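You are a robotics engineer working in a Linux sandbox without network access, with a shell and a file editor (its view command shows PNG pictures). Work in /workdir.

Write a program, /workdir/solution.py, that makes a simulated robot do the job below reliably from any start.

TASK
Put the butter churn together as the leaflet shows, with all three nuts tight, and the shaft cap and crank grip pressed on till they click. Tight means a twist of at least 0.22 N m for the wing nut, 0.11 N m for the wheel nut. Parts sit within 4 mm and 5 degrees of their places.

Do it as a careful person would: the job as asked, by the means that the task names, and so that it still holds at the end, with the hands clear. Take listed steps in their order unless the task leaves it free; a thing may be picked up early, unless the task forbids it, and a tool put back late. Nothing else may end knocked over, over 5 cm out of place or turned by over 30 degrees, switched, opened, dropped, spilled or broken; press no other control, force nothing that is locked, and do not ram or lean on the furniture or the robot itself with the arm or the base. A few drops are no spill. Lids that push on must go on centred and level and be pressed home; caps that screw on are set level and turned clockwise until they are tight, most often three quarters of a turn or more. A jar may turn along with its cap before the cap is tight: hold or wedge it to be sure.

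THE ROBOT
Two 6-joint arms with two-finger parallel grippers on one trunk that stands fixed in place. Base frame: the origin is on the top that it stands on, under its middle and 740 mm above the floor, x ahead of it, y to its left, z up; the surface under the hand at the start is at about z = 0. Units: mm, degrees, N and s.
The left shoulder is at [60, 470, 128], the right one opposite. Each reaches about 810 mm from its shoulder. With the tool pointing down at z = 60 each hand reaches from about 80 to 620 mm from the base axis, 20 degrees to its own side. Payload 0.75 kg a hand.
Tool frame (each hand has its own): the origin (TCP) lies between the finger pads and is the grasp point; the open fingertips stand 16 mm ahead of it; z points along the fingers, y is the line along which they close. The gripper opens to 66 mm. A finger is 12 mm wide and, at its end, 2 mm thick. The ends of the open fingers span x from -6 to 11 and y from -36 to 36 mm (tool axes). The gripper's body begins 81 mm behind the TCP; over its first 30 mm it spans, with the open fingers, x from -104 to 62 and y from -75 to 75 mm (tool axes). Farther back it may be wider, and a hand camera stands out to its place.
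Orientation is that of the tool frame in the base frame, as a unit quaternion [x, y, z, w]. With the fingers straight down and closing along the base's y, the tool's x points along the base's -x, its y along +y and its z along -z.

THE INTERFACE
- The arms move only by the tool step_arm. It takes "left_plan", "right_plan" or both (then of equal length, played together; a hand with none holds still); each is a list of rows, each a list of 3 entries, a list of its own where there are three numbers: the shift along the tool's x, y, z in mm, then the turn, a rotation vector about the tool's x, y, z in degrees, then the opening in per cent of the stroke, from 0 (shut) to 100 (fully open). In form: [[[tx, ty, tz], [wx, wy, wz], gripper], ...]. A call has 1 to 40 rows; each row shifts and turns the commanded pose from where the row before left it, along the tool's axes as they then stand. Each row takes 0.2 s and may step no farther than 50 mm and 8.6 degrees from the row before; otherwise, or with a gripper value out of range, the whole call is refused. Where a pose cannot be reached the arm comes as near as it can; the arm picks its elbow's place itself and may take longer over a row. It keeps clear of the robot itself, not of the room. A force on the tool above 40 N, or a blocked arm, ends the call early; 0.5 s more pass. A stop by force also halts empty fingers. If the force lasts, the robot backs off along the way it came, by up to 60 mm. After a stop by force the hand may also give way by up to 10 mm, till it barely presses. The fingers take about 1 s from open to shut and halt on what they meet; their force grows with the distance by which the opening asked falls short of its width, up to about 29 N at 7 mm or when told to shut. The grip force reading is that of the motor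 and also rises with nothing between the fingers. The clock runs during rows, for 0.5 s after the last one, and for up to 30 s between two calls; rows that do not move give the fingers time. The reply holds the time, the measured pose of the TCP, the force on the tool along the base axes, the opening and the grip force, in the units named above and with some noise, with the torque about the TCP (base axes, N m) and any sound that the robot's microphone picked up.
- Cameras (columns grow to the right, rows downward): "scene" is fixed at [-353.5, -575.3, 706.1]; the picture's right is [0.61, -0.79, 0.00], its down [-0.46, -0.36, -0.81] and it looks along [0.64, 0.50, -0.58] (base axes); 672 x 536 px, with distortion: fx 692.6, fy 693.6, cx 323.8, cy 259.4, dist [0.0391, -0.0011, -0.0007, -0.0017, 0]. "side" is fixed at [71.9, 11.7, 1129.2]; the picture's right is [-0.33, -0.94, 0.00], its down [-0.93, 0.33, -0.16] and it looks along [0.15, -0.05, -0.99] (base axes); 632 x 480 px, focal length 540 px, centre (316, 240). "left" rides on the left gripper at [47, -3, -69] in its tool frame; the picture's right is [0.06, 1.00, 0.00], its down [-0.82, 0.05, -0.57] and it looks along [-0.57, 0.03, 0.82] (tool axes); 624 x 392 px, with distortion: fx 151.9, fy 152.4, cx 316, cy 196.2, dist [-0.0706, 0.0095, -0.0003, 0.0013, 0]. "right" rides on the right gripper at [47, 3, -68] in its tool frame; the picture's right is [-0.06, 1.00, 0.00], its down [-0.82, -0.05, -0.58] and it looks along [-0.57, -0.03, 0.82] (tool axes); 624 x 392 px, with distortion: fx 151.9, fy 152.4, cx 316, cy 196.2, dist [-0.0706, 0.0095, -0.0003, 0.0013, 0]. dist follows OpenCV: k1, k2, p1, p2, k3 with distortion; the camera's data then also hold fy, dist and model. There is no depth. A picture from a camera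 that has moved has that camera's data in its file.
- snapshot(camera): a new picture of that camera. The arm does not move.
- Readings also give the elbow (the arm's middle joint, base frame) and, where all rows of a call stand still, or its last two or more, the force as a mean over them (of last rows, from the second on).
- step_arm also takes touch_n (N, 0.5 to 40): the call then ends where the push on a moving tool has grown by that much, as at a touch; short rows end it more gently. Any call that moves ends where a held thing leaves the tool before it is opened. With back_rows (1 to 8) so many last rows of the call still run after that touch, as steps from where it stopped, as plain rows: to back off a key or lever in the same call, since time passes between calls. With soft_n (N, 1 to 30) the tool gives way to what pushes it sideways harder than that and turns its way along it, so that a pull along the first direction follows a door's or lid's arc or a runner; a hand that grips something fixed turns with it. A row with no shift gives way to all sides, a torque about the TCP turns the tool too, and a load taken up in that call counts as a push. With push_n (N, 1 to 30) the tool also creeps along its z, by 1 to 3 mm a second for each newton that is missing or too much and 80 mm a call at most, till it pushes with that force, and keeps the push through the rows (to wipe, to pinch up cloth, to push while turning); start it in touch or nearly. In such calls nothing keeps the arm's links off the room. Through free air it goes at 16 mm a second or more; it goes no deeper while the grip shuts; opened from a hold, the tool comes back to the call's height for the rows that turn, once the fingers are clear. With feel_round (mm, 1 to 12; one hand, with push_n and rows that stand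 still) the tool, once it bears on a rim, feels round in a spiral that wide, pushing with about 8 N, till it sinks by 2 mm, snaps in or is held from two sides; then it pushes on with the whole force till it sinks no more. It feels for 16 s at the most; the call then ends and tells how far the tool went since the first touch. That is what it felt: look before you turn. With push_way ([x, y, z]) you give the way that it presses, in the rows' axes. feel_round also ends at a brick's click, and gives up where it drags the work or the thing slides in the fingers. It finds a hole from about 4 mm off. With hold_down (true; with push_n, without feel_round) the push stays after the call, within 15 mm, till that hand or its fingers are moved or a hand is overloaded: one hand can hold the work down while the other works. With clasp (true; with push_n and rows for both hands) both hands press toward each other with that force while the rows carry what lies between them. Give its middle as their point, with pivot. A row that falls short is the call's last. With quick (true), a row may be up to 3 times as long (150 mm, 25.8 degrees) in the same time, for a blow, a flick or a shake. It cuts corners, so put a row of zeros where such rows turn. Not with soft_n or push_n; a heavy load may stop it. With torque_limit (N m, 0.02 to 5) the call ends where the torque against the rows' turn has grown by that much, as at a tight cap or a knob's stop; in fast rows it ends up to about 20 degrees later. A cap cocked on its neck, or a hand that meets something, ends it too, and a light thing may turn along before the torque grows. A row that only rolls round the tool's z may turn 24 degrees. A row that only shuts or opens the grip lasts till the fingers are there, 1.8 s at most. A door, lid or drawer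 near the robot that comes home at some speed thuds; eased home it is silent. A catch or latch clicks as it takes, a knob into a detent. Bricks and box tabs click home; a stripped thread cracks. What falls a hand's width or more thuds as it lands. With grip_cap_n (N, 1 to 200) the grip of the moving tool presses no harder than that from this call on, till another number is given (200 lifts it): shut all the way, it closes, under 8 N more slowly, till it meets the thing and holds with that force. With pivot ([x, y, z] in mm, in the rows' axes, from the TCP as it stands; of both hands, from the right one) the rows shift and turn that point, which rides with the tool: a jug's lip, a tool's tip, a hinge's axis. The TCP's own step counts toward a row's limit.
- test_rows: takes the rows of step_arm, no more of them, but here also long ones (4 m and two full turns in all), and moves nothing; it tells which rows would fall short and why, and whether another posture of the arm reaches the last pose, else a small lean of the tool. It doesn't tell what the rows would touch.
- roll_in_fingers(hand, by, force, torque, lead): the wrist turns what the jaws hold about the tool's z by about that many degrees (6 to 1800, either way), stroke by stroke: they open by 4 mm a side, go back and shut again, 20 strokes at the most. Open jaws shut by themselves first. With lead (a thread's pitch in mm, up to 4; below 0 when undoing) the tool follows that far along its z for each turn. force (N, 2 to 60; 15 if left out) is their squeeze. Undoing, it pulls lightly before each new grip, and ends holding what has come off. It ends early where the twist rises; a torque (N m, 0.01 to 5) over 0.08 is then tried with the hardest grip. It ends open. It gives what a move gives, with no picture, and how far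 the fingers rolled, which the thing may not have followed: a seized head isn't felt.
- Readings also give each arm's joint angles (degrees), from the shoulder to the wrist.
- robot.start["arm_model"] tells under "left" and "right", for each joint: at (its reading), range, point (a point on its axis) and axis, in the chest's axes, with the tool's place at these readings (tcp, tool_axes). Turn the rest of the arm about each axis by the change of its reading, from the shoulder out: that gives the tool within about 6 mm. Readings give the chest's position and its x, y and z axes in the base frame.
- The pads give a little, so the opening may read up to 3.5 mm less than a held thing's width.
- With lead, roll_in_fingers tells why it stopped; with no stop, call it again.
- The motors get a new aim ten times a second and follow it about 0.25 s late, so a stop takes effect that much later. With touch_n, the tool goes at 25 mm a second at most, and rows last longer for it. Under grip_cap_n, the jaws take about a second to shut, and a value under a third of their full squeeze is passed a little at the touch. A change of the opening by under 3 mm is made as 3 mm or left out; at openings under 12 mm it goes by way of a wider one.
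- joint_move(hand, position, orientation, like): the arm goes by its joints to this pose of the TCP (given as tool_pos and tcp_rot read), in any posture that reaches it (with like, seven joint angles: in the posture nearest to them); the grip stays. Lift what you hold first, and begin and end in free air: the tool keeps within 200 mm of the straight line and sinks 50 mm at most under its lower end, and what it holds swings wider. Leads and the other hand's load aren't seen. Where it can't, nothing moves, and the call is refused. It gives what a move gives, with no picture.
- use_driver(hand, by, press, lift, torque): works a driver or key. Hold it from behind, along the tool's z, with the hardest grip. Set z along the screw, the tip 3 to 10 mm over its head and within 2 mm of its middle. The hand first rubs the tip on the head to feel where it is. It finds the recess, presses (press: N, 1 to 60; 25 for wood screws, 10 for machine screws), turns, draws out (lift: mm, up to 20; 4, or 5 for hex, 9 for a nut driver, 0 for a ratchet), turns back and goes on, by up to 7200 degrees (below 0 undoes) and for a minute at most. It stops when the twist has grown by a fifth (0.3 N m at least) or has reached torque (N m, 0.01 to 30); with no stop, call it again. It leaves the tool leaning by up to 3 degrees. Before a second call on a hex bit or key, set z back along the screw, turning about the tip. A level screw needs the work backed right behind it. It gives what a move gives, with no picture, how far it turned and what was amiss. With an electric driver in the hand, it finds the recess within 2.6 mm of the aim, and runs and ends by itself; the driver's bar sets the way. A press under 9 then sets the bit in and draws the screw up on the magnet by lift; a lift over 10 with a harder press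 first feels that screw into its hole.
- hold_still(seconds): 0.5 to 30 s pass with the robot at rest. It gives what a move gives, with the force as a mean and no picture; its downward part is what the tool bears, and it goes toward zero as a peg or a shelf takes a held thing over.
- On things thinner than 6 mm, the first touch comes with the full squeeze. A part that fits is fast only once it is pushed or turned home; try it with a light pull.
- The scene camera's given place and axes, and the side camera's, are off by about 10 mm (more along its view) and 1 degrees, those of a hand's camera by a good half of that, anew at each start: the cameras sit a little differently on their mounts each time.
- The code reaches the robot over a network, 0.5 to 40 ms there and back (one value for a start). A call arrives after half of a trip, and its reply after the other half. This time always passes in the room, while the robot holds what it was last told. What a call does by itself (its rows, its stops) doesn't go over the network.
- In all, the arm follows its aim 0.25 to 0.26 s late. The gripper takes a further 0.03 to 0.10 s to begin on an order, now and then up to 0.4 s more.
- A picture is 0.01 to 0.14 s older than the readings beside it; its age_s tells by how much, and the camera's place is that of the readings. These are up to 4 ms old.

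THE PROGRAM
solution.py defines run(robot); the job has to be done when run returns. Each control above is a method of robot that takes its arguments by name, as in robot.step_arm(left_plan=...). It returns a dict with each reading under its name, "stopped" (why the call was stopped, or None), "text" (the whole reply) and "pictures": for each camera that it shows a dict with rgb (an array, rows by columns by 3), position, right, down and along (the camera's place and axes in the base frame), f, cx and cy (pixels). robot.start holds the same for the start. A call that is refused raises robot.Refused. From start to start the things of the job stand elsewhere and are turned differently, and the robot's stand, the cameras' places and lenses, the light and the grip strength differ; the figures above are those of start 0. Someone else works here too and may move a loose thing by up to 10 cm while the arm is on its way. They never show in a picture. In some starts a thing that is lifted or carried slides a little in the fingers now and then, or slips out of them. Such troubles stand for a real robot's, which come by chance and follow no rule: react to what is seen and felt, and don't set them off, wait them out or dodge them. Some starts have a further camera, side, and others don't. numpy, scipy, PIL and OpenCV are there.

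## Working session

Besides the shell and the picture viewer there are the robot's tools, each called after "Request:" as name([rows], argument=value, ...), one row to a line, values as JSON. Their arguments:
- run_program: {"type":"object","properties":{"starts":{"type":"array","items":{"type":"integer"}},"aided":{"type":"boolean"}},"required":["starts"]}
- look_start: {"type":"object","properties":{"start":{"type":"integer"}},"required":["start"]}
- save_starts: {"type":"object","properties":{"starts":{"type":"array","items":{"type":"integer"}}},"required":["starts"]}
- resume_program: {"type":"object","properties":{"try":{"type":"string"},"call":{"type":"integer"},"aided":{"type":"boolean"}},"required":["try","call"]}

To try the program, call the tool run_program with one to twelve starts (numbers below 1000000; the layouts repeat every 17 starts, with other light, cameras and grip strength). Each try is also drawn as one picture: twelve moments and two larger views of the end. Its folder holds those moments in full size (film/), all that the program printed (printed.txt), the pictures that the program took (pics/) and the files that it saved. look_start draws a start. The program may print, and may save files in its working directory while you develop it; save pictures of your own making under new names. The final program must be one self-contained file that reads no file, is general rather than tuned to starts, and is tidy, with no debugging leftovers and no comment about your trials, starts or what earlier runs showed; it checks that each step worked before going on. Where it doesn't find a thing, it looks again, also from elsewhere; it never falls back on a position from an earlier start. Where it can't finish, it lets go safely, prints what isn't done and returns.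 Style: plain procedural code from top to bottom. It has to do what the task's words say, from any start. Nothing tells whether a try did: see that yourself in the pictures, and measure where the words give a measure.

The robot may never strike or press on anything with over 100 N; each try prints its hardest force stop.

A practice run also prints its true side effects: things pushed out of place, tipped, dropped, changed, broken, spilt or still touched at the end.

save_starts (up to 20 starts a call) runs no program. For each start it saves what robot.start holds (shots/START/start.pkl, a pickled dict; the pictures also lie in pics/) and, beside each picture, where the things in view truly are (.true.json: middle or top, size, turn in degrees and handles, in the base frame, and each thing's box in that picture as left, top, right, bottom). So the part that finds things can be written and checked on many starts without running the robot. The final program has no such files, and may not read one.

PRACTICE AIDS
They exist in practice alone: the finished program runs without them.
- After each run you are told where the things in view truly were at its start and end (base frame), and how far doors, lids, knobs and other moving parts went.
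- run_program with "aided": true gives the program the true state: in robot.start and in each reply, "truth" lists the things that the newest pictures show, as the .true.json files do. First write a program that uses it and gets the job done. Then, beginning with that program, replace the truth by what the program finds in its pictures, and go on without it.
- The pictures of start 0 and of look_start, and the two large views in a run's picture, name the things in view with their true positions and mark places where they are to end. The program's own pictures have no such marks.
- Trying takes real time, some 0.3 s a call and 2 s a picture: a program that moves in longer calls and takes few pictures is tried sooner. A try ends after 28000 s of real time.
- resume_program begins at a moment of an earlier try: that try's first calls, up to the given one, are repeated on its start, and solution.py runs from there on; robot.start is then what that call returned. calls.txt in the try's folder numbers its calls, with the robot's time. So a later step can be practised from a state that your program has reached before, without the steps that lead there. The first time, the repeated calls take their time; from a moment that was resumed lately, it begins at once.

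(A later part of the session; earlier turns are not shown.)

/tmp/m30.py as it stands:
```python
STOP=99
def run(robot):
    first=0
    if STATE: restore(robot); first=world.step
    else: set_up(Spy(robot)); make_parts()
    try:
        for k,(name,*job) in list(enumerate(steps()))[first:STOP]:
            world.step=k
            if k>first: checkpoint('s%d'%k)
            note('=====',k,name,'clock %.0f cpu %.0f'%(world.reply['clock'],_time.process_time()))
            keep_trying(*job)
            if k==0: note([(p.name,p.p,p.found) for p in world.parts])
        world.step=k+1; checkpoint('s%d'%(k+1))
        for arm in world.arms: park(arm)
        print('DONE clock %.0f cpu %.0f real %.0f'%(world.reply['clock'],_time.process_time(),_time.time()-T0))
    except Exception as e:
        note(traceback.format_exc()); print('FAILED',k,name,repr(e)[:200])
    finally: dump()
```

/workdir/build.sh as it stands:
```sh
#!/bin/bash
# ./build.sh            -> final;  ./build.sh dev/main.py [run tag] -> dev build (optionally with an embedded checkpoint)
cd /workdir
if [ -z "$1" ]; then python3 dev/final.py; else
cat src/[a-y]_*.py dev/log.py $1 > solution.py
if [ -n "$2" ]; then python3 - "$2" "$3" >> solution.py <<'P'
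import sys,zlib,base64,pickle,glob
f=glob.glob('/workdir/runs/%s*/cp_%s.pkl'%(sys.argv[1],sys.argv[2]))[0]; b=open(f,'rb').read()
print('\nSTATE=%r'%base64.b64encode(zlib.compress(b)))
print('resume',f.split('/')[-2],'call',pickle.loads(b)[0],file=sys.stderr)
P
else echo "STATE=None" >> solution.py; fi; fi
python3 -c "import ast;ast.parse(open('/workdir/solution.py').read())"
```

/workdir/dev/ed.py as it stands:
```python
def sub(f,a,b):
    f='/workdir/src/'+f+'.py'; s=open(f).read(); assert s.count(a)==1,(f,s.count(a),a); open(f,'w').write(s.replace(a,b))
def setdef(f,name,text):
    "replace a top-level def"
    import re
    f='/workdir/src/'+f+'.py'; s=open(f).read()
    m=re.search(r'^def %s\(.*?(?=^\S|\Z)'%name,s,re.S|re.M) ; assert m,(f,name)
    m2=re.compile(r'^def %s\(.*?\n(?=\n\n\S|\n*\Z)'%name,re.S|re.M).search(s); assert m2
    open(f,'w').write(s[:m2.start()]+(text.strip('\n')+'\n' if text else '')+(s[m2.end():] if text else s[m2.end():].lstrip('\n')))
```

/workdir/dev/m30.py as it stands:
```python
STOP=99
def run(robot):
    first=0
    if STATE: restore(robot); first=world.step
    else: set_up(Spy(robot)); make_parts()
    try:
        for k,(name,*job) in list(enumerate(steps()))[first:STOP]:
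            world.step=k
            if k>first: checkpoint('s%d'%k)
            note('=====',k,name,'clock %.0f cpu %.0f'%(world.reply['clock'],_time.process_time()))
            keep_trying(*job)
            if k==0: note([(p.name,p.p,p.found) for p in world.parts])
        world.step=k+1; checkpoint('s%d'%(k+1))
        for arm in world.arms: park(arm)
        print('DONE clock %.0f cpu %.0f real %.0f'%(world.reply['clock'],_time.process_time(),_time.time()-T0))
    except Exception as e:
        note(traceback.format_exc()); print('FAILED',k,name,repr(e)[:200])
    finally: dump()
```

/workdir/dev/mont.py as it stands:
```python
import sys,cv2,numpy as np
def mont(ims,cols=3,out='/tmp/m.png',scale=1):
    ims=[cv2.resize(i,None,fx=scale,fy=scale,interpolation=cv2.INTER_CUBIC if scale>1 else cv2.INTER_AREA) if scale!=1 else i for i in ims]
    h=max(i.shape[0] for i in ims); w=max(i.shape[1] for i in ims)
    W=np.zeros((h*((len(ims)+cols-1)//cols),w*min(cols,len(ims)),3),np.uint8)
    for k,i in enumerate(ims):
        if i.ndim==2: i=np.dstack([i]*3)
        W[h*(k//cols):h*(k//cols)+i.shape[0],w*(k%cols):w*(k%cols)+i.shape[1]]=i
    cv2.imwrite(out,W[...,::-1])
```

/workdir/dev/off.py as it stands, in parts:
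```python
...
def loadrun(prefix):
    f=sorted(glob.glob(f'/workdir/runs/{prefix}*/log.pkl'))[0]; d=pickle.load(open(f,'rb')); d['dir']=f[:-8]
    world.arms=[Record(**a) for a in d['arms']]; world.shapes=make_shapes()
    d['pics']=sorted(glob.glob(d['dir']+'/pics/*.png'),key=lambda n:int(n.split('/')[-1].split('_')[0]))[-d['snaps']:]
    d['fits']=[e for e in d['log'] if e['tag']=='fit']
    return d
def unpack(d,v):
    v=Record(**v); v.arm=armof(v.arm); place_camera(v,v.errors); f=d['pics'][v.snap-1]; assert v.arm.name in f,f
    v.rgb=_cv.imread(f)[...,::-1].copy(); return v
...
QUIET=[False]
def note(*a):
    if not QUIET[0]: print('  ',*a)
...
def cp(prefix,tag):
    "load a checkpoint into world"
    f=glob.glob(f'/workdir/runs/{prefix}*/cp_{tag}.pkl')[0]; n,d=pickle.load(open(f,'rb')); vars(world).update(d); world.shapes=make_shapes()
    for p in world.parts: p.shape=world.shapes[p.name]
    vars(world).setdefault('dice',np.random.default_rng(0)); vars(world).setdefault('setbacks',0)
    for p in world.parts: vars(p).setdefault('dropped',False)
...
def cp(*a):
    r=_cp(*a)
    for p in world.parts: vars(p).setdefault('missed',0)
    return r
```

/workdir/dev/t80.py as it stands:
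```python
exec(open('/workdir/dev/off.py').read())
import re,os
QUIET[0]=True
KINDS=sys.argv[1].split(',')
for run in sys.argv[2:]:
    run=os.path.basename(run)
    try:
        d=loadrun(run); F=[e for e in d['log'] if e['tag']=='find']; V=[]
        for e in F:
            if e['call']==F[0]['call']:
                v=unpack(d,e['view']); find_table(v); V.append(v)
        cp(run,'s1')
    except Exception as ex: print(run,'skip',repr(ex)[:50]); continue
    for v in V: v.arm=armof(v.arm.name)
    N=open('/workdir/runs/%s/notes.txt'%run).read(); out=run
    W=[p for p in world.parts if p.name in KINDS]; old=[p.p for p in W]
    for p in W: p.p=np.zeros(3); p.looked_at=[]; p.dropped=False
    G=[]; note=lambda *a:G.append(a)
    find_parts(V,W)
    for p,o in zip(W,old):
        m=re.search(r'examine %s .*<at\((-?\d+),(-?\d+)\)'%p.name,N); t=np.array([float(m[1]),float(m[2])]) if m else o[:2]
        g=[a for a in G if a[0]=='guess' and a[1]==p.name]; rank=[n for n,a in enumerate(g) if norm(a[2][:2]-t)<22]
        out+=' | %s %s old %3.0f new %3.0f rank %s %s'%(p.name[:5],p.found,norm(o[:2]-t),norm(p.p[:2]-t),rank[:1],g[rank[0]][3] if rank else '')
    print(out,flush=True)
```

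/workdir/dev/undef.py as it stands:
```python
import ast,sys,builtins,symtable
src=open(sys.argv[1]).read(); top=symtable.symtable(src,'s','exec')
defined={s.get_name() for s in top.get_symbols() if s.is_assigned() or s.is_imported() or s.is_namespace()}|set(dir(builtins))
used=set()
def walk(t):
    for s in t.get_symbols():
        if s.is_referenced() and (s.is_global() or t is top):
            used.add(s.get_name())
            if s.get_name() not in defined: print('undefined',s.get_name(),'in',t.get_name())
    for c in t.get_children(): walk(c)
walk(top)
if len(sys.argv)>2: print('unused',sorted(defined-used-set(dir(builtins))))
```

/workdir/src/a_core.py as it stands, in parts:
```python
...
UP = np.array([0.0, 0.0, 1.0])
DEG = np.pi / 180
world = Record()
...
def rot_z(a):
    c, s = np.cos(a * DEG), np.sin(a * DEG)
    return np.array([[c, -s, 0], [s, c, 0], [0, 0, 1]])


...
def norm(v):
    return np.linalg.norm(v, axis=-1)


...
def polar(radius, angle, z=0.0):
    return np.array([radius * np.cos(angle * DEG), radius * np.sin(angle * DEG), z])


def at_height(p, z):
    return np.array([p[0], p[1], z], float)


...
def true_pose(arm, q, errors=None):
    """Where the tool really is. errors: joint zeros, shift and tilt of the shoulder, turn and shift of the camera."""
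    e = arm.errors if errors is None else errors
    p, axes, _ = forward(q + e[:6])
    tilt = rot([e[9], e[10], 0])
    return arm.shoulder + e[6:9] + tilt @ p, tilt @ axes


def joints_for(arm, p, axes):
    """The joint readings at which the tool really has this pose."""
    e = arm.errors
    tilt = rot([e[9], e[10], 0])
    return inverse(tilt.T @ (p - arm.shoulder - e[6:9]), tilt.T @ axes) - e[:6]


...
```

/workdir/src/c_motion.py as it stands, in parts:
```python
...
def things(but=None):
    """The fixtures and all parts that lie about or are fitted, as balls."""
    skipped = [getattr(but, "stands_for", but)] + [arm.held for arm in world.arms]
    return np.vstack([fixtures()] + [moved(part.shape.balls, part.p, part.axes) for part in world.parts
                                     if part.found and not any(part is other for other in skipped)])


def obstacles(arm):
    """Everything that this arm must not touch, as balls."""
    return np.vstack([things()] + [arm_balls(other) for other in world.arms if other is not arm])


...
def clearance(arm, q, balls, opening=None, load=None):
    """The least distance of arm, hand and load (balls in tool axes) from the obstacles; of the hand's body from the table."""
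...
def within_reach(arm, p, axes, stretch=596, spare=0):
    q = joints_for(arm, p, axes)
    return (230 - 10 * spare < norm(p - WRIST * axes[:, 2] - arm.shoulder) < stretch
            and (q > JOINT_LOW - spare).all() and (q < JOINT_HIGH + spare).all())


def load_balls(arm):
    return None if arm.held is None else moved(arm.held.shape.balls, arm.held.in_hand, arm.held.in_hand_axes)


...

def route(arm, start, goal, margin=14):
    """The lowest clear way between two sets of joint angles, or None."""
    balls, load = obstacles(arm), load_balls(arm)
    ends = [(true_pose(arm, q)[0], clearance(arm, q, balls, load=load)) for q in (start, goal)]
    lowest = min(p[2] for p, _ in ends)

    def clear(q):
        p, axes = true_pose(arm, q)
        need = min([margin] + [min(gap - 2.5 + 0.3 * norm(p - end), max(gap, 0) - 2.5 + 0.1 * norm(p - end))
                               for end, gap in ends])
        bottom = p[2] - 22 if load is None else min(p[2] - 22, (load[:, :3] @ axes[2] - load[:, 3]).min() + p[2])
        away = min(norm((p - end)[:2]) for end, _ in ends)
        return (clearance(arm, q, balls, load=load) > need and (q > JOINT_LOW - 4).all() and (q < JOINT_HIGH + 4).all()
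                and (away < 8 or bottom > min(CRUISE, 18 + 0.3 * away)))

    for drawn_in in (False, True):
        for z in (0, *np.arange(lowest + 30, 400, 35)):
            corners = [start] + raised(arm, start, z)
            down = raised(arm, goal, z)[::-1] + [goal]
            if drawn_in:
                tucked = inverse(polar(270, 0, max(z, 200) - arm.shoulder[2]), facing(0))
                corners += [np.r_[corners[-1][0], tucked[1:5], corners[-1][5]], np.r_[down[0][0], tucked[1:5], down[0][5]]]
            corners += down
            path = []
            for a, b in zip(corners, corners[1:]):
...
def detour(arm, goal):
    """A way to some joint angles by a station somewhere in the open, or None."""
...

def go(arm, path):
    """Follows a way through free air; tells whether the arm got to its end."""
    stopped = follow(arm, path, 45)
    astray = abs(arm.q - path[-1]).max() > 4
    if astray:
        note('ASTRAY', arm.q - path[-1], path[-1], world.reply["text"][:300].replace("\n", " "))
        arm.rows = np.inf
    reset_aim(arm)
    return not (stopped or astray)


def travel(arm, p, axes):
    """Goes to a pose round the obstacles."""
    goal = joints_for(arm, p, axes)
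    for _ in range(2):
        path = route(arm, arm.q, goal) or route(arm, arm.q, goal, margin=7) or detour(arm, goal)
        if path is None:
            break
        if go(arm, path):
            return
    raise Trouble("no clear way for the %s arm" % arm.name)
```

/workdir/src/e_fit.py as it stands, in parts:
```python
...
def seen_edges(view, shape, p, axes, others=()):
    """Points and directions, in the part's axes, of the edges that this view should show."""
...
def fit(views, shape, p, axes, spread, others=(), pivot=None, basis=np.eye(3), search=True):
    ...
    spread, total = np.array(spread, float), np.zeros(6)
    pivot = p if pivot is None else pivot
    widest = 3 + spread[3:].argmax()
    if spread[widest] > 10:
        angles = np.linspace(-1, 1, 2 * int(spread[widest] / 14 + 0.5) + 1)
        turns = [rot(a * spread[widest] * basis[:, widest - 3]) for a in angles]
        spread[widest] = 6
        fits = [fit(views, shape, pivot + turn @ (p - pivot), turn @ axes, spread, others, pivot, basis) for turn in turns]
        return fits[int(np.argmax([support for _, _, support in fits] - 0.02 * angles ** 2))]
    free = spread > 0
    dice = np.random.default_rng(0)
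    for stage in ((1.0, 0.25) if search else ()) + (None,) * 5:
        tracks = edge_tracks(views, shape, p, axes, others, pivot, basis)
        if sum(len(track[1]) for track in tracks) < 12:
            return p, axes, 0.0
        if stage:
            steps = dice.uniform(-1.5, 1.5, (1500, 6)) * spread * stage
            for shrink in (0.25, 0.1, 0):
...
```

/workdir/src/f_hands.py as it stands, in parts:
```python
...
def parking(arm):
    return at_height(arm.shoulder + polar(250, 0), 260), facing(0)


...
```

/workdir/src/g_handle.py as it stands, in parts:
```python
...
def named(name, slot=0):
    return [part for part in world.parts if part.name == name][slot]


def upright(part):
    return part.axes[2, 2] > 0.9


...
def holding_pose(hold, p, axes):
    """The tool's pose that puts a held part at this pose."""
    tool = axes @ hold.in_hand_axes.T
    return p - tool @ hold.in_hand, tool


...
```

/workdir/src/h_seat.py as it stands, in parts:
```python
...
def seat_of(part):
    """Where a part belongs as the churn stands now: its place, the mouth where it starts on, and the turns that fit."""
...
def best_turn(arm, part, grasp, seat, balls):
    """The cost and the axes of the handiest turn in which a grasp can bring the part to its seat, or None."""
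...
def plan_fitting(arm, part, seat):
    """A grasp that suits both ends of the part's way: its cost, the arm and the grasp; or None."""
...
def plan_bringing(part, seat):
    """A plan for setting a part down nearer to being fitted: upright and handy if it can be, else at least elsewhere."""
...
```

```bash
cd /workdir; cat > dev/t91.py <<'E'
exec(open('/workdir/dev/off.py').read())
d=loadrun('056_start150')
ks=[k for k,e in enumerate(d['fits']) if e['name']=='shaft' and 430<=e['call']<=456]
for k in ks:
    e=d['fits'][k]; v=unpack(d,e['views'][0]); p,A,s=e['out']
    print(k,e['call'],np.array(e['spread']),'foot',(p-v.p)@v.axes,'axis',A[:,2]@v.axes,'%.2f'%s,len(seen_edges(v,world.shapes['shaft'],p,A)[0]))
E
python3 dev/t91.py | cut -c1-170 | awk 'NR<=3 || /15\. +15\./ || /1\.5 +1\.5/ || / 455 /'
```

```text
234 430 [0.7 1.  0.3 0.7 0.3 3. ] foot [  2.36  -0.45 115.06] axis [-0.01  0.01 -1.  ] 0.54 165
235 432 [1.5 1.5 1.  1.  1.  3. ] foot [ -0.28  -0.66 115.17] axis [ 0.01  0.01 -1.  ] 0.48 163
236 432 [2.  1.  5.  1.5 6.  6. ] foot [ -5.5   -0.14 129.94] axis [ 0.07 -0.   -1.  ] 0.52 170
248 432 [ 2.   1.   5.   1.5 15.  15. ] foot [ -6.56  -0.94 132.52] axis [ 0.08  0.01 -1.  ] 0.55 175
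261 432 [ 2.   1.   5.   1.5 15.  15. ] foot [ -8.53  -0.43 142.17] axis [ 0.08  0.01 -1.  ] 0.54 183
274 432 [ 2.   1.   5.   1.5 15.  15. ] foot [ -9.04   0.81 145.43] axis [ 0.07 -0.   -1.  ] 0.56 197
275 437 [1.5 1.5 1.  1.  1.  3. ] foot [ -9.28   1.51 145.39] axis [ 0.07 -0.01 -1.  ] 0.37 189
288 437 [ 2.   1.   5.   1.5 15.  15. ] foot [-53.78 -16.74 129.18] axis [ 0.37  0.11 -0.92] 0.52 67
301 437 [ 2.   1.   5.   1.5 15.  15. ] foot [-58.74  15.25 135.8 ] axis [ 0.37 -0.09 -0.92] 0.54 72
314 437 [ 2.   1.   5.   1.5 15.  15. ] foot [ -5.47  -5.51 167.98] axis [ 0.04  0.03 -1.  ] 0.35 185
327 437 [ 2.   1.   5.   1.5 15.  15. ] foot [-75.15 -17.26 162.07] axis [ 0.42  0.09 -0.9 ] 0.35 50
328 455 [2.  1.  0.5 1.5 6.  6. ] foot [-47.6   14.25 104.81] axis [ 0.43 -0.11 -0.9 ] 0.60 75
329 455 [2.  1.  0.5 1.5 6.  6. ] foot [-46.27   5.54 106.67] axis [ 0.41 -0.04 -0.91] 0.28 86
330 455 [2.  1.  0.5 1.5 6.  6. ] foot [-43.8  -16.19 104.97] axis [ 0.41  0.14 -0.9 ] 0.00 61
331 455 [ 2.   1.   0.5  1.5  6.  15. ] foot [-47.6   14.25 104.81] axis [ 0.43 -0.11 -0.9 ] 0.60 75
332 455 [2.  1.  0.5 1.5 6.  6. ] foot [  0.65   0.33 117.88] axis [-0. -0. -1.] 0.43 165
333 455 [2.  1.  0.5 1.5 6.  6. ] foot [  0.91  -0.05 117.81] axis [-0.02 -0.   -1.  ] 0.46 164
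334 455 [2.  1.  0.5 1.5 6.  6. ] foot [  0.13  -1.08 117.95] axis [-0.01 -0.   -1.  ] 0.48 166
335 455 [ 2.   1.   0.5  1.5  6.  15. ] foot [  0.91  -0.05 117.81] axis [-0.02 -0.   -1.  ] 0.46 164
336 455 [2.  1.  0.5 1.5 6.  6. ] foot [  2.9    0.31 117.87] axis [-0.04  0.   -1.  ] 0.46 165
337 455 [2.  1.  0.5 1.5 6.  6. ] foot [  1.22  -0.03 117.83] axis [-0.03 -0.   -1.  ] 0.47 165
338 455 [2.  1.  0.5 1.5 6.  6. ] foot [  0.35  -0.56 118.  ] axis [-0.   -0.01 -1.  ] 0.48 188
339 455 [ 2.   1.   0.5  1.5  6.  15. ] foot [  1.22  -0.03 117.83] axis [-0.03 -0.   -1.  ] 0.47 165
340 455 [ 2.   1.   0.5  1.5 15.  15. ] foot [-47.6   14.25 104.81] axis [ 0.43 -0.11 -0.9 ] 0.60 75
```

```bash
cd /workdir; cat > dev/t92.py <<'E'
exec(open('/workdir/dev/off.py').read())
import os
for run in sys.argv[1:]:
    run=os.path.basename(run)
    try: d=loadrun(run)
    except Exception as ex: continue
    F=d['fits']; tot=0
    for k,e in enumerate(F):
        sp=np.array(e['spread'],float); w=3+sp[3:].argmax()
        if sp[w]<=10 or w==5 or len(e['views'])!=1: continue
        n=2*int(sp[w]/14+0.5)+1; s2=sp.copy(); s2[w]=6
        kids=[f for f in F[max(k-80,0):k] if f['call']==e['call'] and np.allclose(f['spread'],s2)][-n:]
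        if len(kids)<n: continue
        v=unpack(d,e['views'][0]); S=world.shapes[e['name']]; a=np.linspace(-1,1,n)
        sup=np.array([f['out'][2] for f in kids]); shown=np.array([len(seen_edges(v,S,*f['out'][:2])[0]) for f in kids])
        i=np.argmax(sup-0.02*a**2); j=np.argmax(sup*np.minimum(shown/(0.7*shown.max()+1),1)-0.02*a**2); tot+=1
        if i!=j: print(run,e['call'],e['name'],sp[3:5],'old %.2f n%d tilt %.0f'%(sup[i],shown[i],np.arccos(kids[i]['out'][1][2,2])/DEG),'new %.2f n%d tilt %.0f'%(sup[j],shown[j],np.arccos(kids[j]['out'][1][2,2])/DEG),flush=True)
E
timeout 500 python3 dev/t92.py runs/05[0-6]* | cut -c1-150 | tail -70; cat /tmp/t80.out | cut -c1-200
```

```text
050_start83 180 shaft [ 1.5 15. ] old 0.53 n64 tilt 21 new 0.50 n200 tilt 4
052_start106 349 shaft [ 1.5 15. ] old 0.44 n108 tilt 20 new 0.39 n185 tilt 1
052_start106 349 shaft [ 1.5 15. ] old 0.44 n110 tilt 19 new 0.36 n167 tilt 10
052_start106 349 shaft [ 1.5 15. ] old 0.22 n63 tilt 21 new 0.18 n168 tilt 9
052_start107 143 grip [ 3. 22.] old 0.61 n21 tilt 2 new 0.27 n64 tilt 19
052_start95 209 shaft [ 1.5 15. ] old 0.56 n73 tilt 20 new 0.51 n192 tilt 4
053_start108 300 shaft [ 1.5 15. ] old 0.57 n72 tilt 22 new 0.55 n188 tilt 4
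053_start108 304 shaft [ 1.5 15. ] old 0.64 n82 tilt 20 new 0.39 n163 tilt 9
053_start109 178 cap [ 3. 22.] old 0.48 n28 tilt 27 new 0.44 n43 tilt 6
054_start128 291 shaft [ 1.5 15. ] old 0.58 n81 tilt 21 new 0.53 n186 tilt 3
054_start130 264 shaft [ 1.5 15. ] old 0.44 n53 tilt 21 new 0.37 n172 tilt 3
056_start145 316 shaft [ 1.5 15. ] old 0.49 n61 tilt 20 new 0.42 n173 tilt 2
056_start150 437 shaft [ 1.5 15. ] old 0.52 n67 tilt 19 new 0.39 n172 tilt 5
056_start150 437 shaft [ 1.5 15. ] old 0.54 n72 tilt 18 new 0.44 n181 tilt 5
056_start150 437 shaft [ 1.5 15. ] old 0.35 n50 tilt 21 new 0.28 n225 tilt 3
056_start150 455 shaft [ 1.5 15. ] old 0.60 n75 tilt 23 new 0.46 n164 tilt 5
052_start100 | pinio True old   3 new   3 rank [0] 0.80 0.54 | wing  True old  13 new 297 rank [1] 0.75 0.51 | wing  True old 297 new  13 rank [1] 0.75 0.51
052_start102 | pinio True old  11 new  11 rank [0] 0.78 0.64 | wing  True old  16 new  16 rank [0] 0.74 0.47 | wing  True old 559 new 559 rank [0] 0.74 0.47
052_start103 | pinio True old   7 new   7 rank [0] 0.80 0.61 | wing  True old  12 new  12 rank [0] 0.80 0.49 | wing  True old 250 new 250 rank [0] 0.80 0.49
052_start104 | pinio True old   1 new   1 rank [0] 0.83 0.49 | wing  True old 190 new 190 rank [1] 0.75 0.46 | wing  True old  10 new  10 rank [1] 0.75 0.46
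```

```bash
cd /workdir; python3 - <<'E'
exec(open('dev/ed.py').read())
sub('e_fit',"""        return fits[int(np.argmax([support for _, _, support in fits] - 0.02 * angles ** 2))]
""","""        shown = np.array([sum(len(seen_edges(view, shape, *fitted[:2], others)[0]) for view in views) for fitted in fits])
        trust = np.minimum(shown / (0.7 * shown.max() + 1), 1)  # a pose that hides most edges is easily borne out
        return fits[int(np.argmax(trust * [support for _, _, support in fits] - 0.02 * angles ** 2))]
""")
sub('c_motion','''def route(arm, start, goal, margin=14):
    """The lowest clear way between two sets of joint angles, or None."""''','''def route(arm, start, goal, margin=14, ceiling=400):
    """The lowest clear way between two sets of joint angles, or None."""''')
sub('c_motion','''    for drawn_in in (False, True):
        for z in (0, *np.arange(lowest + 30, 400, 35)):''','''    for drawn_in in (False, True) if ceiling > 300 else (False,):
        for z in (0, *np.arange(lowest + 30, ceiling, 35)):''')
sub('c_motion','''def go(arm, path):''','''def low_route(arm, start, goal):
    """A way that keeps a load near the table, as it could not fall far there: straight, or by a station on the side; or None."""
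    ends = [true_pose(arm, q) for q in (start, goal)]
    if not arm.held or max((p + axes @ arm.held.in_hand)[2] for p, axes in ends) > 70:
        return None
    level, balls, load = max(p[2] for p, _ in ends) + 30, obstacles(arm), load_balls(arm)
    straight = route(arm, start, goal, 10, level + 10)
    if straight:
        return straight
    stations = []
    for share in (0, 0.5, 1):
        between = start + share * (goal - start)
        for swing in np.arange(-100, 30, 7) * np.sign(arm.shoulder[1]):
            for radius in range(230, 580, 45):
                axes = rot_z(swing - between[0]) @ true_pose(arm, between)[1]
                p = at_height(arm.shoulder + polar(radius, swing), level)
                if within_reach(arm, p, axes):
                    q = joints_for(arm, p, axes)
                    stations.append((sum(norm((q - end) * [3, 3, 3, 1, 1, 0.7]) for end in (start, goal)), len(stations), q))
    roomy = (q for *_, q in sorted(stations) if clearance(arm, q, balls, load=load) > 20)
    for _, q in zip(range(60), roomy):
        onward = route(arm, q, goal, 10, level + 10)
        out = onward and route(arm, start, q, 10, level + 10)
        if out:
            note('station', true_pose(arm, q)[0])
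            return out + onward
    return None


def go(arm, path):''')
sub('c_motion',"""        path = route(arm, arm.q, goal) or route(arm, arm.q, goal, margin=7) or detour(arm, goal)
""","""        path = low_route(arm, arm.q, goal) or route(arm, arm.q, goal) or route(arm, arm.q, goal, margin=7) or detour(arm, goal)
""")
E
cat > dev/t93.py <<'E'
exec(open('/workdir/dev/off.py').read())
import os
QUIET[0]=True
def peak(arm,path): return max((true_pose(arm,q)[0]+true_pose(arm,q)[1]@arm.held.in_hand)[2] for q in path) if path else -1
def trial(arm,part,grasp,gp,gax):
    arm.held=part; part.grasp=grasp; part.in_hand,part.in_hand_axes=grasp.in_hand,grasp.in_hand_axes; arm.grip=0; arm.opening=grasp.width
    for o in world.arms:
        if o is not arm: o.q=joints_for(o,*parking(o)); o.p,o.axes=true_pose(o,o.q)
    s=joints_for(arm,grasp.p+27*UP,grasp.axes); g=joints_for(arm,gp,gax); arm.q=s; arm.p,arm.axes=true_pose(arm,s)
    old=route(arm,s,g) or route(arm,s,g,7); t=time.time(); new=low_route(arm,s,g); t=time.time()-t
    arm.held=None
    return '%s old %3.0f/%d new %3.0f/%d %.1fs'%(part.name[:4],peak(arm,old),len(old or []),peak(arm,new),len(new or []),t)
for run in sys.argv[1:]:
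    run=os.path.basename(run); out=[]
    for step,name,slot in ((2,'jar',0),(8,'wing nut',0),(9,'wing nut',1),(17,'grip',0)):
        try: cp(run,'s%d'%step)
        except Exception: continue
        world.setbacks=0; part=named(name,slot); seat=seat_of(part)
        plans=[plan for arm in world.arms for plan in [upright(part) and plan_fitting(arm,part,seat)] if plan]
        if plans and name=='jar':
            _,arm,grasp=min(plans,key=lambda p:p[0]); axes=best_turn(arm,part,grasp,seat,things(but=part))[2]
            out.append(trial(arm,part,grasp,*holding_pose(grasp,seat.mouth+20*UP,axes)))
        elif not plans:
            plan=plan_bringing(part,seat)
            if plan: arm,grasp,p,axes=plan; out.append(trial(arm,part,grasp,*holding_pose(grasp,p+30*UP,axes)))
    print(run[9:],' | '.join(out),flush=True)
E
timeout 560 python3 dev/t93.py runs/053* runs/056*; cat /tmp/t80.out | cut -c1-200 | tail -n +5
```

```text
052_start105 | pinio True old   4 new   4 rank [0] 0.78 0.64 | wing  True old   7 new   7 rank [0] 0.67 0.55 | wing  True old 350 new 350 rank [0] 0.67 0.55
052_start106 | pinio True old   2 new   1 rank [0] 0.68 0.58 | wing  True old 409 new 409 rank []  | wing  True old  77 new  77 rank [] 
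052_start107 | pinio True old   8 new   8 rank [0] 0.83 0.43 | wing  True old 186 new  17 rank [0] 0.76 0.47 | wing  True old  17 new 186 rank [0] 0.76 0.47
052_start95 | pinio True old   3 new   3 rank [0] 0.73 0.52 | wing  True old 224 new 224 rank [1] 0.75 0.43 | wing  True old   7 new   7 rank [1] 0.75 0.43
052_start96 | pinio True old   2 new   2 rank [0] 0.79 0.47 | wing  True old  11 new  11 rank [0] 0.79 0.44 | wing  True old 553 new 553 rank [0] 0.79 0.44Traceback (most recent call last):
  File "/workdir/dev/t93.py", line 22, in <module>
    out.append(trial(arm,part,grasp,*holding_pose(grasp,seat.mouth+20*UP,axes)))
               ~~~~~^^^^^^^^^^^^^^^^^^^^^^^^^^^^^^^^^^^^^^^^^^^^^^^^^^^^^^^^^^^
  File "/workdir/dev/t93.py", line 12, in trial
    return '%s old %3.0f/%d new %3.0f/%d %.1fs'%(part.name[:4],peak(arm,old),len(old or []),peak(arm,new),len(new or []),t)
                                                               ~~~~^^^^^^^^^
  File "/workdir/dev/t93.py", line 4, in peak
    def peak(arm,path): return max((true_pose(arm,q)[0]+true_pose(arm,q)[1]@arm.held.in_hand)[2] for q in path) if path else -1
                               ~~~^^^^^^^^^^^^^^^^^^^^^^^^^^^^^^^^^^^^^^^^^^^^^^^^^^^^^^^^^^^^^^^^^^^^^^^^^^^^^
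  File "/workdir/dev/t93.py", line 4, in <genexpr>
    def peak(arm,path): return max((true_pose(arm,q)[0]+true_pose(arm,q)[1]@arm.held.in_hand)[2] for q in path) if path else -1
                                                                            ^^^^^^^^^^^^^^^^
AttributeError: 'NoneType' object has no attribute 'in_hand'
```

```bash
cd /workdir; pkill -f t80.py; python3 - <<'E'
s=open('dev/t93.py').read()
s=s.replace("    arm.held=None\n    return '%s","    r='%s").replace("len(new or []),t)\n","len(new or []),t); arm.held=None; return r\n")
open('dev/t93.py','w').write(s)
E
export OMP_NUM_THREADS=1; (timeout 400 python3 dev/t93.py runs/053* > /tmp/a.out 2>&1 &); timeout 400 python3 dev/t93.py runs/056* runs/052*_start10* > /tmp/b.out 2>&1; sleep 5; cat /tmp/a.out /tmp/b.out
```

```text
108 jar old 193/39 new  65/15 1.9s | wing old 100/33 new  70/33 0.2s | wing old  36/38 new  36/38 0.2s | grip old  38/31 new  38/31 0.1s
109 jar old 178/36 new  66/13 0.9s | wing old 170/42 new  71/23 1.3s | wing old 135/25 new  65/19 0.3s | grip old 100/21 new 100/21 0.2s
110 jar old 206/41 new  -1/0 2.7s | wing old 135/58 new  71/36 0.3s | grip old 134/20 new 100/22 0.4s
111 jar old 163/35 new  -1/0 3.9s | wing old 100/30 new  65/16 0.1s | wing old 170/29 new  67/27 0.6s | grip old 135/39 new 100/38 0.4s
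112 jar old 182/40 new  65/14 0.6s | wing old 205/49 new  -1/0 1.6s | wing old 135/31 new  66/26 0.3s | grip old  45/40 new  45/40 0.3s
113 jar old 173/37 new  65/15 0.6s | wing old  69/43 new  69/43 0.2s | wing old 205/58 new  -1/0 1.7s | grip old  65/26 new  65/26 0.3s
114 jar old 174/37 new  66/14 0.6s | wing old 135/27 new  67/25 0.4s | wing old  66/56 new  66/56 0.2s
115 jar old 188/37 new  66/13 0.4s | wing old 170/37 new  65/36 1.7s | wing old 100/41 new  71/40 0.3s | grip old  65/36 new  65/36 0.3s
116 jar old 180/37 new  66/15 0.9s | wing old 135/45 new  70/44 0.4s | wing old 205/65 new  -1/0 1.7s
142 jar old 193/42 new  65/15 1.9s | wing old 100/31 new  70/22 0.2s | wing old 100/21 new  68/22 0.2s | grip old  38/31 new  38/31 0.2s
143 jar old 178/36 new  65/13 0.8s | wing old 170/42 new  70/23 1.2s | wing old 135/24 new  65/19 0.4s | grip old  99/21 new  99/21 0.2s
145 jar old 181/36 new  66/14 0.4s | wing old 156/35 new  76/33 0.5s | wing old 170/29 new  67/26 0.4s | grip old 135/39 new  85/38 0.5s
150 jar old 180/36 new  66/14 0.5s
151 jar old  44/9 new  44/9 0.2s | wing old 135/21 new  66/20 0.2s | wing old  65/44 new  65/44 0.3s | grip old  72/13 new  72/13 0.1s
100 jar old  44/9 new  44/9 0.2s | wing old 135/21 new  66/20 0.2s | wing old  65/44 new  65/44 0.3s | grip old  72/13 new  72/13 0.1s
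102 jar old 170/36 new  65/13 1.7s | wing old 135/46 new  72/43 0.5s | wing old  68/29 new  68/29 0.1s | grip old 173/39 new  -1/0 7.3s
103 jar old 162/33 new  66/11 0.5s | wing old 100/36 new  72/36 0.5s | wing old 100/57 new  71/53 0.4s | grip old 100/25 new 100/25 0.3s
104 jar old 168/37 new  65/17 2.6s | wing old 100/27 new  68/22 0.2s | wing old  65/36 new  65/36 0.2s | grip old  65/31 new  65/31 0.4s
105 jar old 182/37 new  66/14 0.7s | wing old 100/32 new  70/26 0.2s | wing old 196/44 new  -1/0 1.3s | grip old 173/50 new  79/27 0.4s
106 jar old 171/35 new  65/15 1.5s | wing old 170/40 new  -1/0 1.5s
107 jar old 171/34 new  65/13 0.6s | wing old 135/36 new  71/32 0.3s | wing old 172/55 new  70/41 0.4s | grip old  40/33 new  40/33 0.1s
```

```bash
cd /workdir; python3 - <<'E'
exec(open('dev/ed.py').read())
setdef('c_motion','low_route','''
def way_length(*corners):
    return norm(np.diff(corners, axis=0) * [3, 3, 3, 1, 1, 0.7]).sum()


def stations(arm, start, goal, level):
    """Joint angles at which hand and load stand in the open at a level, those nearest to the way first."""
    poses, balls, load = [], obstacles(arm), load_balls(arm)
    for between in np.linspace(start, goal, 3):
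        for swing in np.arange(-100, 30, 7) * np.sign(arm.shoulder[1]):
            axes = rot_z(swing - between[0]) @ true_pose(arm, between)[1]
            poses += [(at_height(arm.shoulder + polar(radius, swing), level), axes) for radius in range(230, 580, 45)]
    joints = [joints_for(arm, *pose) for pose in poses if within_reach(arm, *pose)]
    joints.sort(key=lambda q: way_length(start, q, goal))
    return list(islice((q for q in joints if clearance(arm, q, balls, load=load) > 20), 70))


def low_route(arm, start, goal):
    """A way that keeps a load near the table, where it could not fall far: straight or by one or two stations; or None."""
    ends = [true_pose(arm, q) for q in (start, goal)]
    if not arm.held or max((p + axes @ arm.held.in_hand)[2] for p, axes in ends) > 70:
        return None
    for level in max(p[2] for p, _ in ends) + np.array([30, 65]):
        corners = [start, goal]
        leg = cache(lambda a, b: route(arm, corners[a], corners[b], 10, level + 10))
        if leg(0, 1):
            return leg(0, 1)
        corners += stations(arm, start, goal, level)
        pairs = sorted(product(range(2, len(corners)), repeat=2),
                       key=lambda pair: way_length(start, corners[pair[0]], corners[pair[1]], goal) + 40 * len(set(pair)))
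        for a, b in islice(((a, b) for a, b in pairs if leg(b, 1) and leg(0, a)), 30):
            if a == b or leg(a, b):
                note('stations', level, true_pose(arm, corners[a])[0], true_pose(arm, corners[b])[0])
                return leg(0, a) + (leg(a, b) if a != b else []) + leg(b, 1)
    return None
''')
sub('a_core',"import re\nfrom types","import re\nfrom functools import cache\nfrom itertools import islice, product\nfrom types")
E
export OMP_NUM_THREADS=1; (timeout 400 python3 dev/t93.py runs/053* > /tmp/a.out 2>&1 &); timeout 400 python3 dev/t93.py runs/056* runs/052*_start10* > /tmp/b.out 2>&1; sleep 5; cat /tmp/a.out /tmp/b.out; python3 --version; ls runs/053* -d
```

```text
108 jar old 193/39 new  65/15 3.3s | wing old 100/33 new  70/33 0.5s | wing old  36/38 new  36/38 0.3s | grip old  38/31 new  38/31 0.2s
109 jar old 178/36 new  66/13 1.7s | wing old 170/42 new  71/23 2.3s | wing old 135/25 new  65/19 0.5s | grip old 100/21 new 100/21 0.4s
110 jar old 206/41 new  68/23 9.9s | wing old 135/58 new  71/36 0.5s | grip old 134/20 new 100/22 1.0s
111 jar old 163/35 new  66/15 4.0s | wing old 100/30 new  65/16 0.1s | wing old 170/29 new  67/27 0.6s | grip old 135/39 new 100/38 0.4s
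112 jar old 182/40 new  65/14 0.8s | wing old 205/49 new  -1/0 2.7s | wing old 135/31 new  66/26 0.5s | grip old  45/40 new  45/40 0.3s
113 jar old 173/37 new  65/15 0.8s | wing old  69/43 new  69/43 0.2s | wing old 205/58 new  71/33 1.8s | grip old  65/26 new  65/26 0.3s
114 jar old 174/37 new  66/14 0.7s | wing old 135/27 new  67/25 0.5s | wing old  66/56 new  66/56 0.2s
115 jar old 188/37 new  66/13 0.6s | wing old 170/37 new  72/40 2.2s | wing old 100/41 new  71/40 0.4s | grip old  65/36 new  65/36 0.2s
116 jar old 180/37 new  66/15 0.9s | wing old 135/45 new  70/44 0.5s | wing old 205/65 new  -1/0 5.4s
118 jar old 164/41 new  65/20 1.0s | wing old  36/34 new  36/34 0.1s | wing old 124/55 new  91/50 2.1s | grip old 173/52 new  81/31 0.4s
119 jar old 170/36 new  65/13 1.7s | wing old 135/46 new  71/43 0.9s | wing old 100/32 new  69/26 0.4s | grip old 169/42 new  78/23 0.4s
142 jar old 193/42 new  65/15 2.1s | wing old 100/31 new  70/22 0.8s | wing old 100/21 new  68/22 0.3s | grip old  38/31 new  38/31 0.2s
143 jar old 178/36 new  65/13 1.8s | wing old 170/42 new  70/23 2.2s | wing old 135/24 new  65/19 0.4s | grip old  99/21 new  99/21 0.2s
145 jar old 181/36 new  66/14 0.9s | wing old 156/35 new  76/33 1.1s | wing old 170/29 new  67/26 0.9s | grip old 135/39 new  85/38 0.7s
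150 jar old 180/36 new  66/14 1.4s
151 jar old  44/9 new  44/9 0.2s | wing old 135/21 new  66/20 0.4s | wing old  65/44 new  65/44 0.4s | grip old  72/13 new  72/13 0.1s
100 jar old  44/9 new  44/9 0.2s | wing old 135/21 new  66/20 0.3s | wing old  65/44 new  65/44 0.3s | grip old  72/13 new  72/13 0.1s
102 jar old 170/36 new  65/13 1.9s | wing old 135/46 new  72/43 0.6s | wing old  68/29 new  68/29 0.1s | grip old 173/39 new  98/31 3.6s
103 jar old 162/33 new  66/11 1.2s | wing old 100/36 new  72/36 0.6s | wing old 100/57 new  71/53 0.4s | grip old 100/25 new 100/25 0.3s
104 jar old 168/37 new  65/17 3.9s | wing old 100/27 new  68/22 0.5s | wing old  65/36 new  65/36 0.2s | grip old  65/31 new  65/31 0.3s
105 jar old 182/37 new  66/14 0.9s | wing old 100/32 new  70/26 0.3s | wing old 196/44 new  -1/0 4.2s | grip old 173/50 new  79/27 0.6s
106 jar old 171/35 new  65/15 1.6s | wing old 170/40 new  -1/0 4.6s
107 jar old 171/34 new  65/13 0.8s | wing old 135/36 new  71/32 0.4s | wing old 172/55 new  70/41 0.5s | grip old  40/33 new  40/33 0.1s
Python 3.13.15
runs/053_start108
runs/053_start109
runs/053_start110
runs/053_start111
runs/053_start112
runs/053_start113
runs/053_start114
runs/053_start115
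runs/053_start116
runs/053_start117
runs/053_start118
runs/053_start119
```

```bash
cd /workdir; pkill -f t93; sed -i "s/arm.held=None; return r/r+=(' %s %s->%s base %s %s %s'%(arm.name,grasp.p.round(),gp.round(),named('base').p.round(),s.round(),g.round()) if not new else ''); arm.held=None; return r/" dev/t93.py; timeout 400 python3 dev/t93.py runs/053_start11[26] runs/052*_start10[56] | tr '|' '\n' | grep -e '-1/0'
```

```text
 wing old 205/49 new  -1/0 2.6s right [478. -81.  18.]->[ 64. 110.  48.] base [290.  88.   0.] [ 45.  49. -43.  -7.  83. -15.] [ 91.  50. -44.  -5.  81. -50.] 
 wing old 205/65 new  -1/0 4.9s right [ 604. -295.   16.]->[85. 89. 46.] base [293.  91.   0.] [ 17.  53. -49.   4.  87. 122.] [ 87.  47. -39.   2.  81. -28.]
 wing old 196/44 new  -1/0 4.0s right [ 641. -346.   17.]->[ 76. 168.  47.] base [281.  85.   0.] [  5.  52. -45.  20.  79.  92.] [ 87.  52. -45.   4.  64. 155.] 
 wing old 170/40 new  -1/0 4.4s right [ 454. -128.   17.]->[85. 89. 47.] base [262.  72.   0.] [  41.   38.  -21.    0.   72. -137.] [ 88.  47. -40.  -2.  81. -29.]
```

```bash
cd /workdir; ./build.sh; python3 dev/undef.py solution.py; ./build.sh dev/m30.py
```

```text
never used: [] lines 2800 longest 129 over 130: 0
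```

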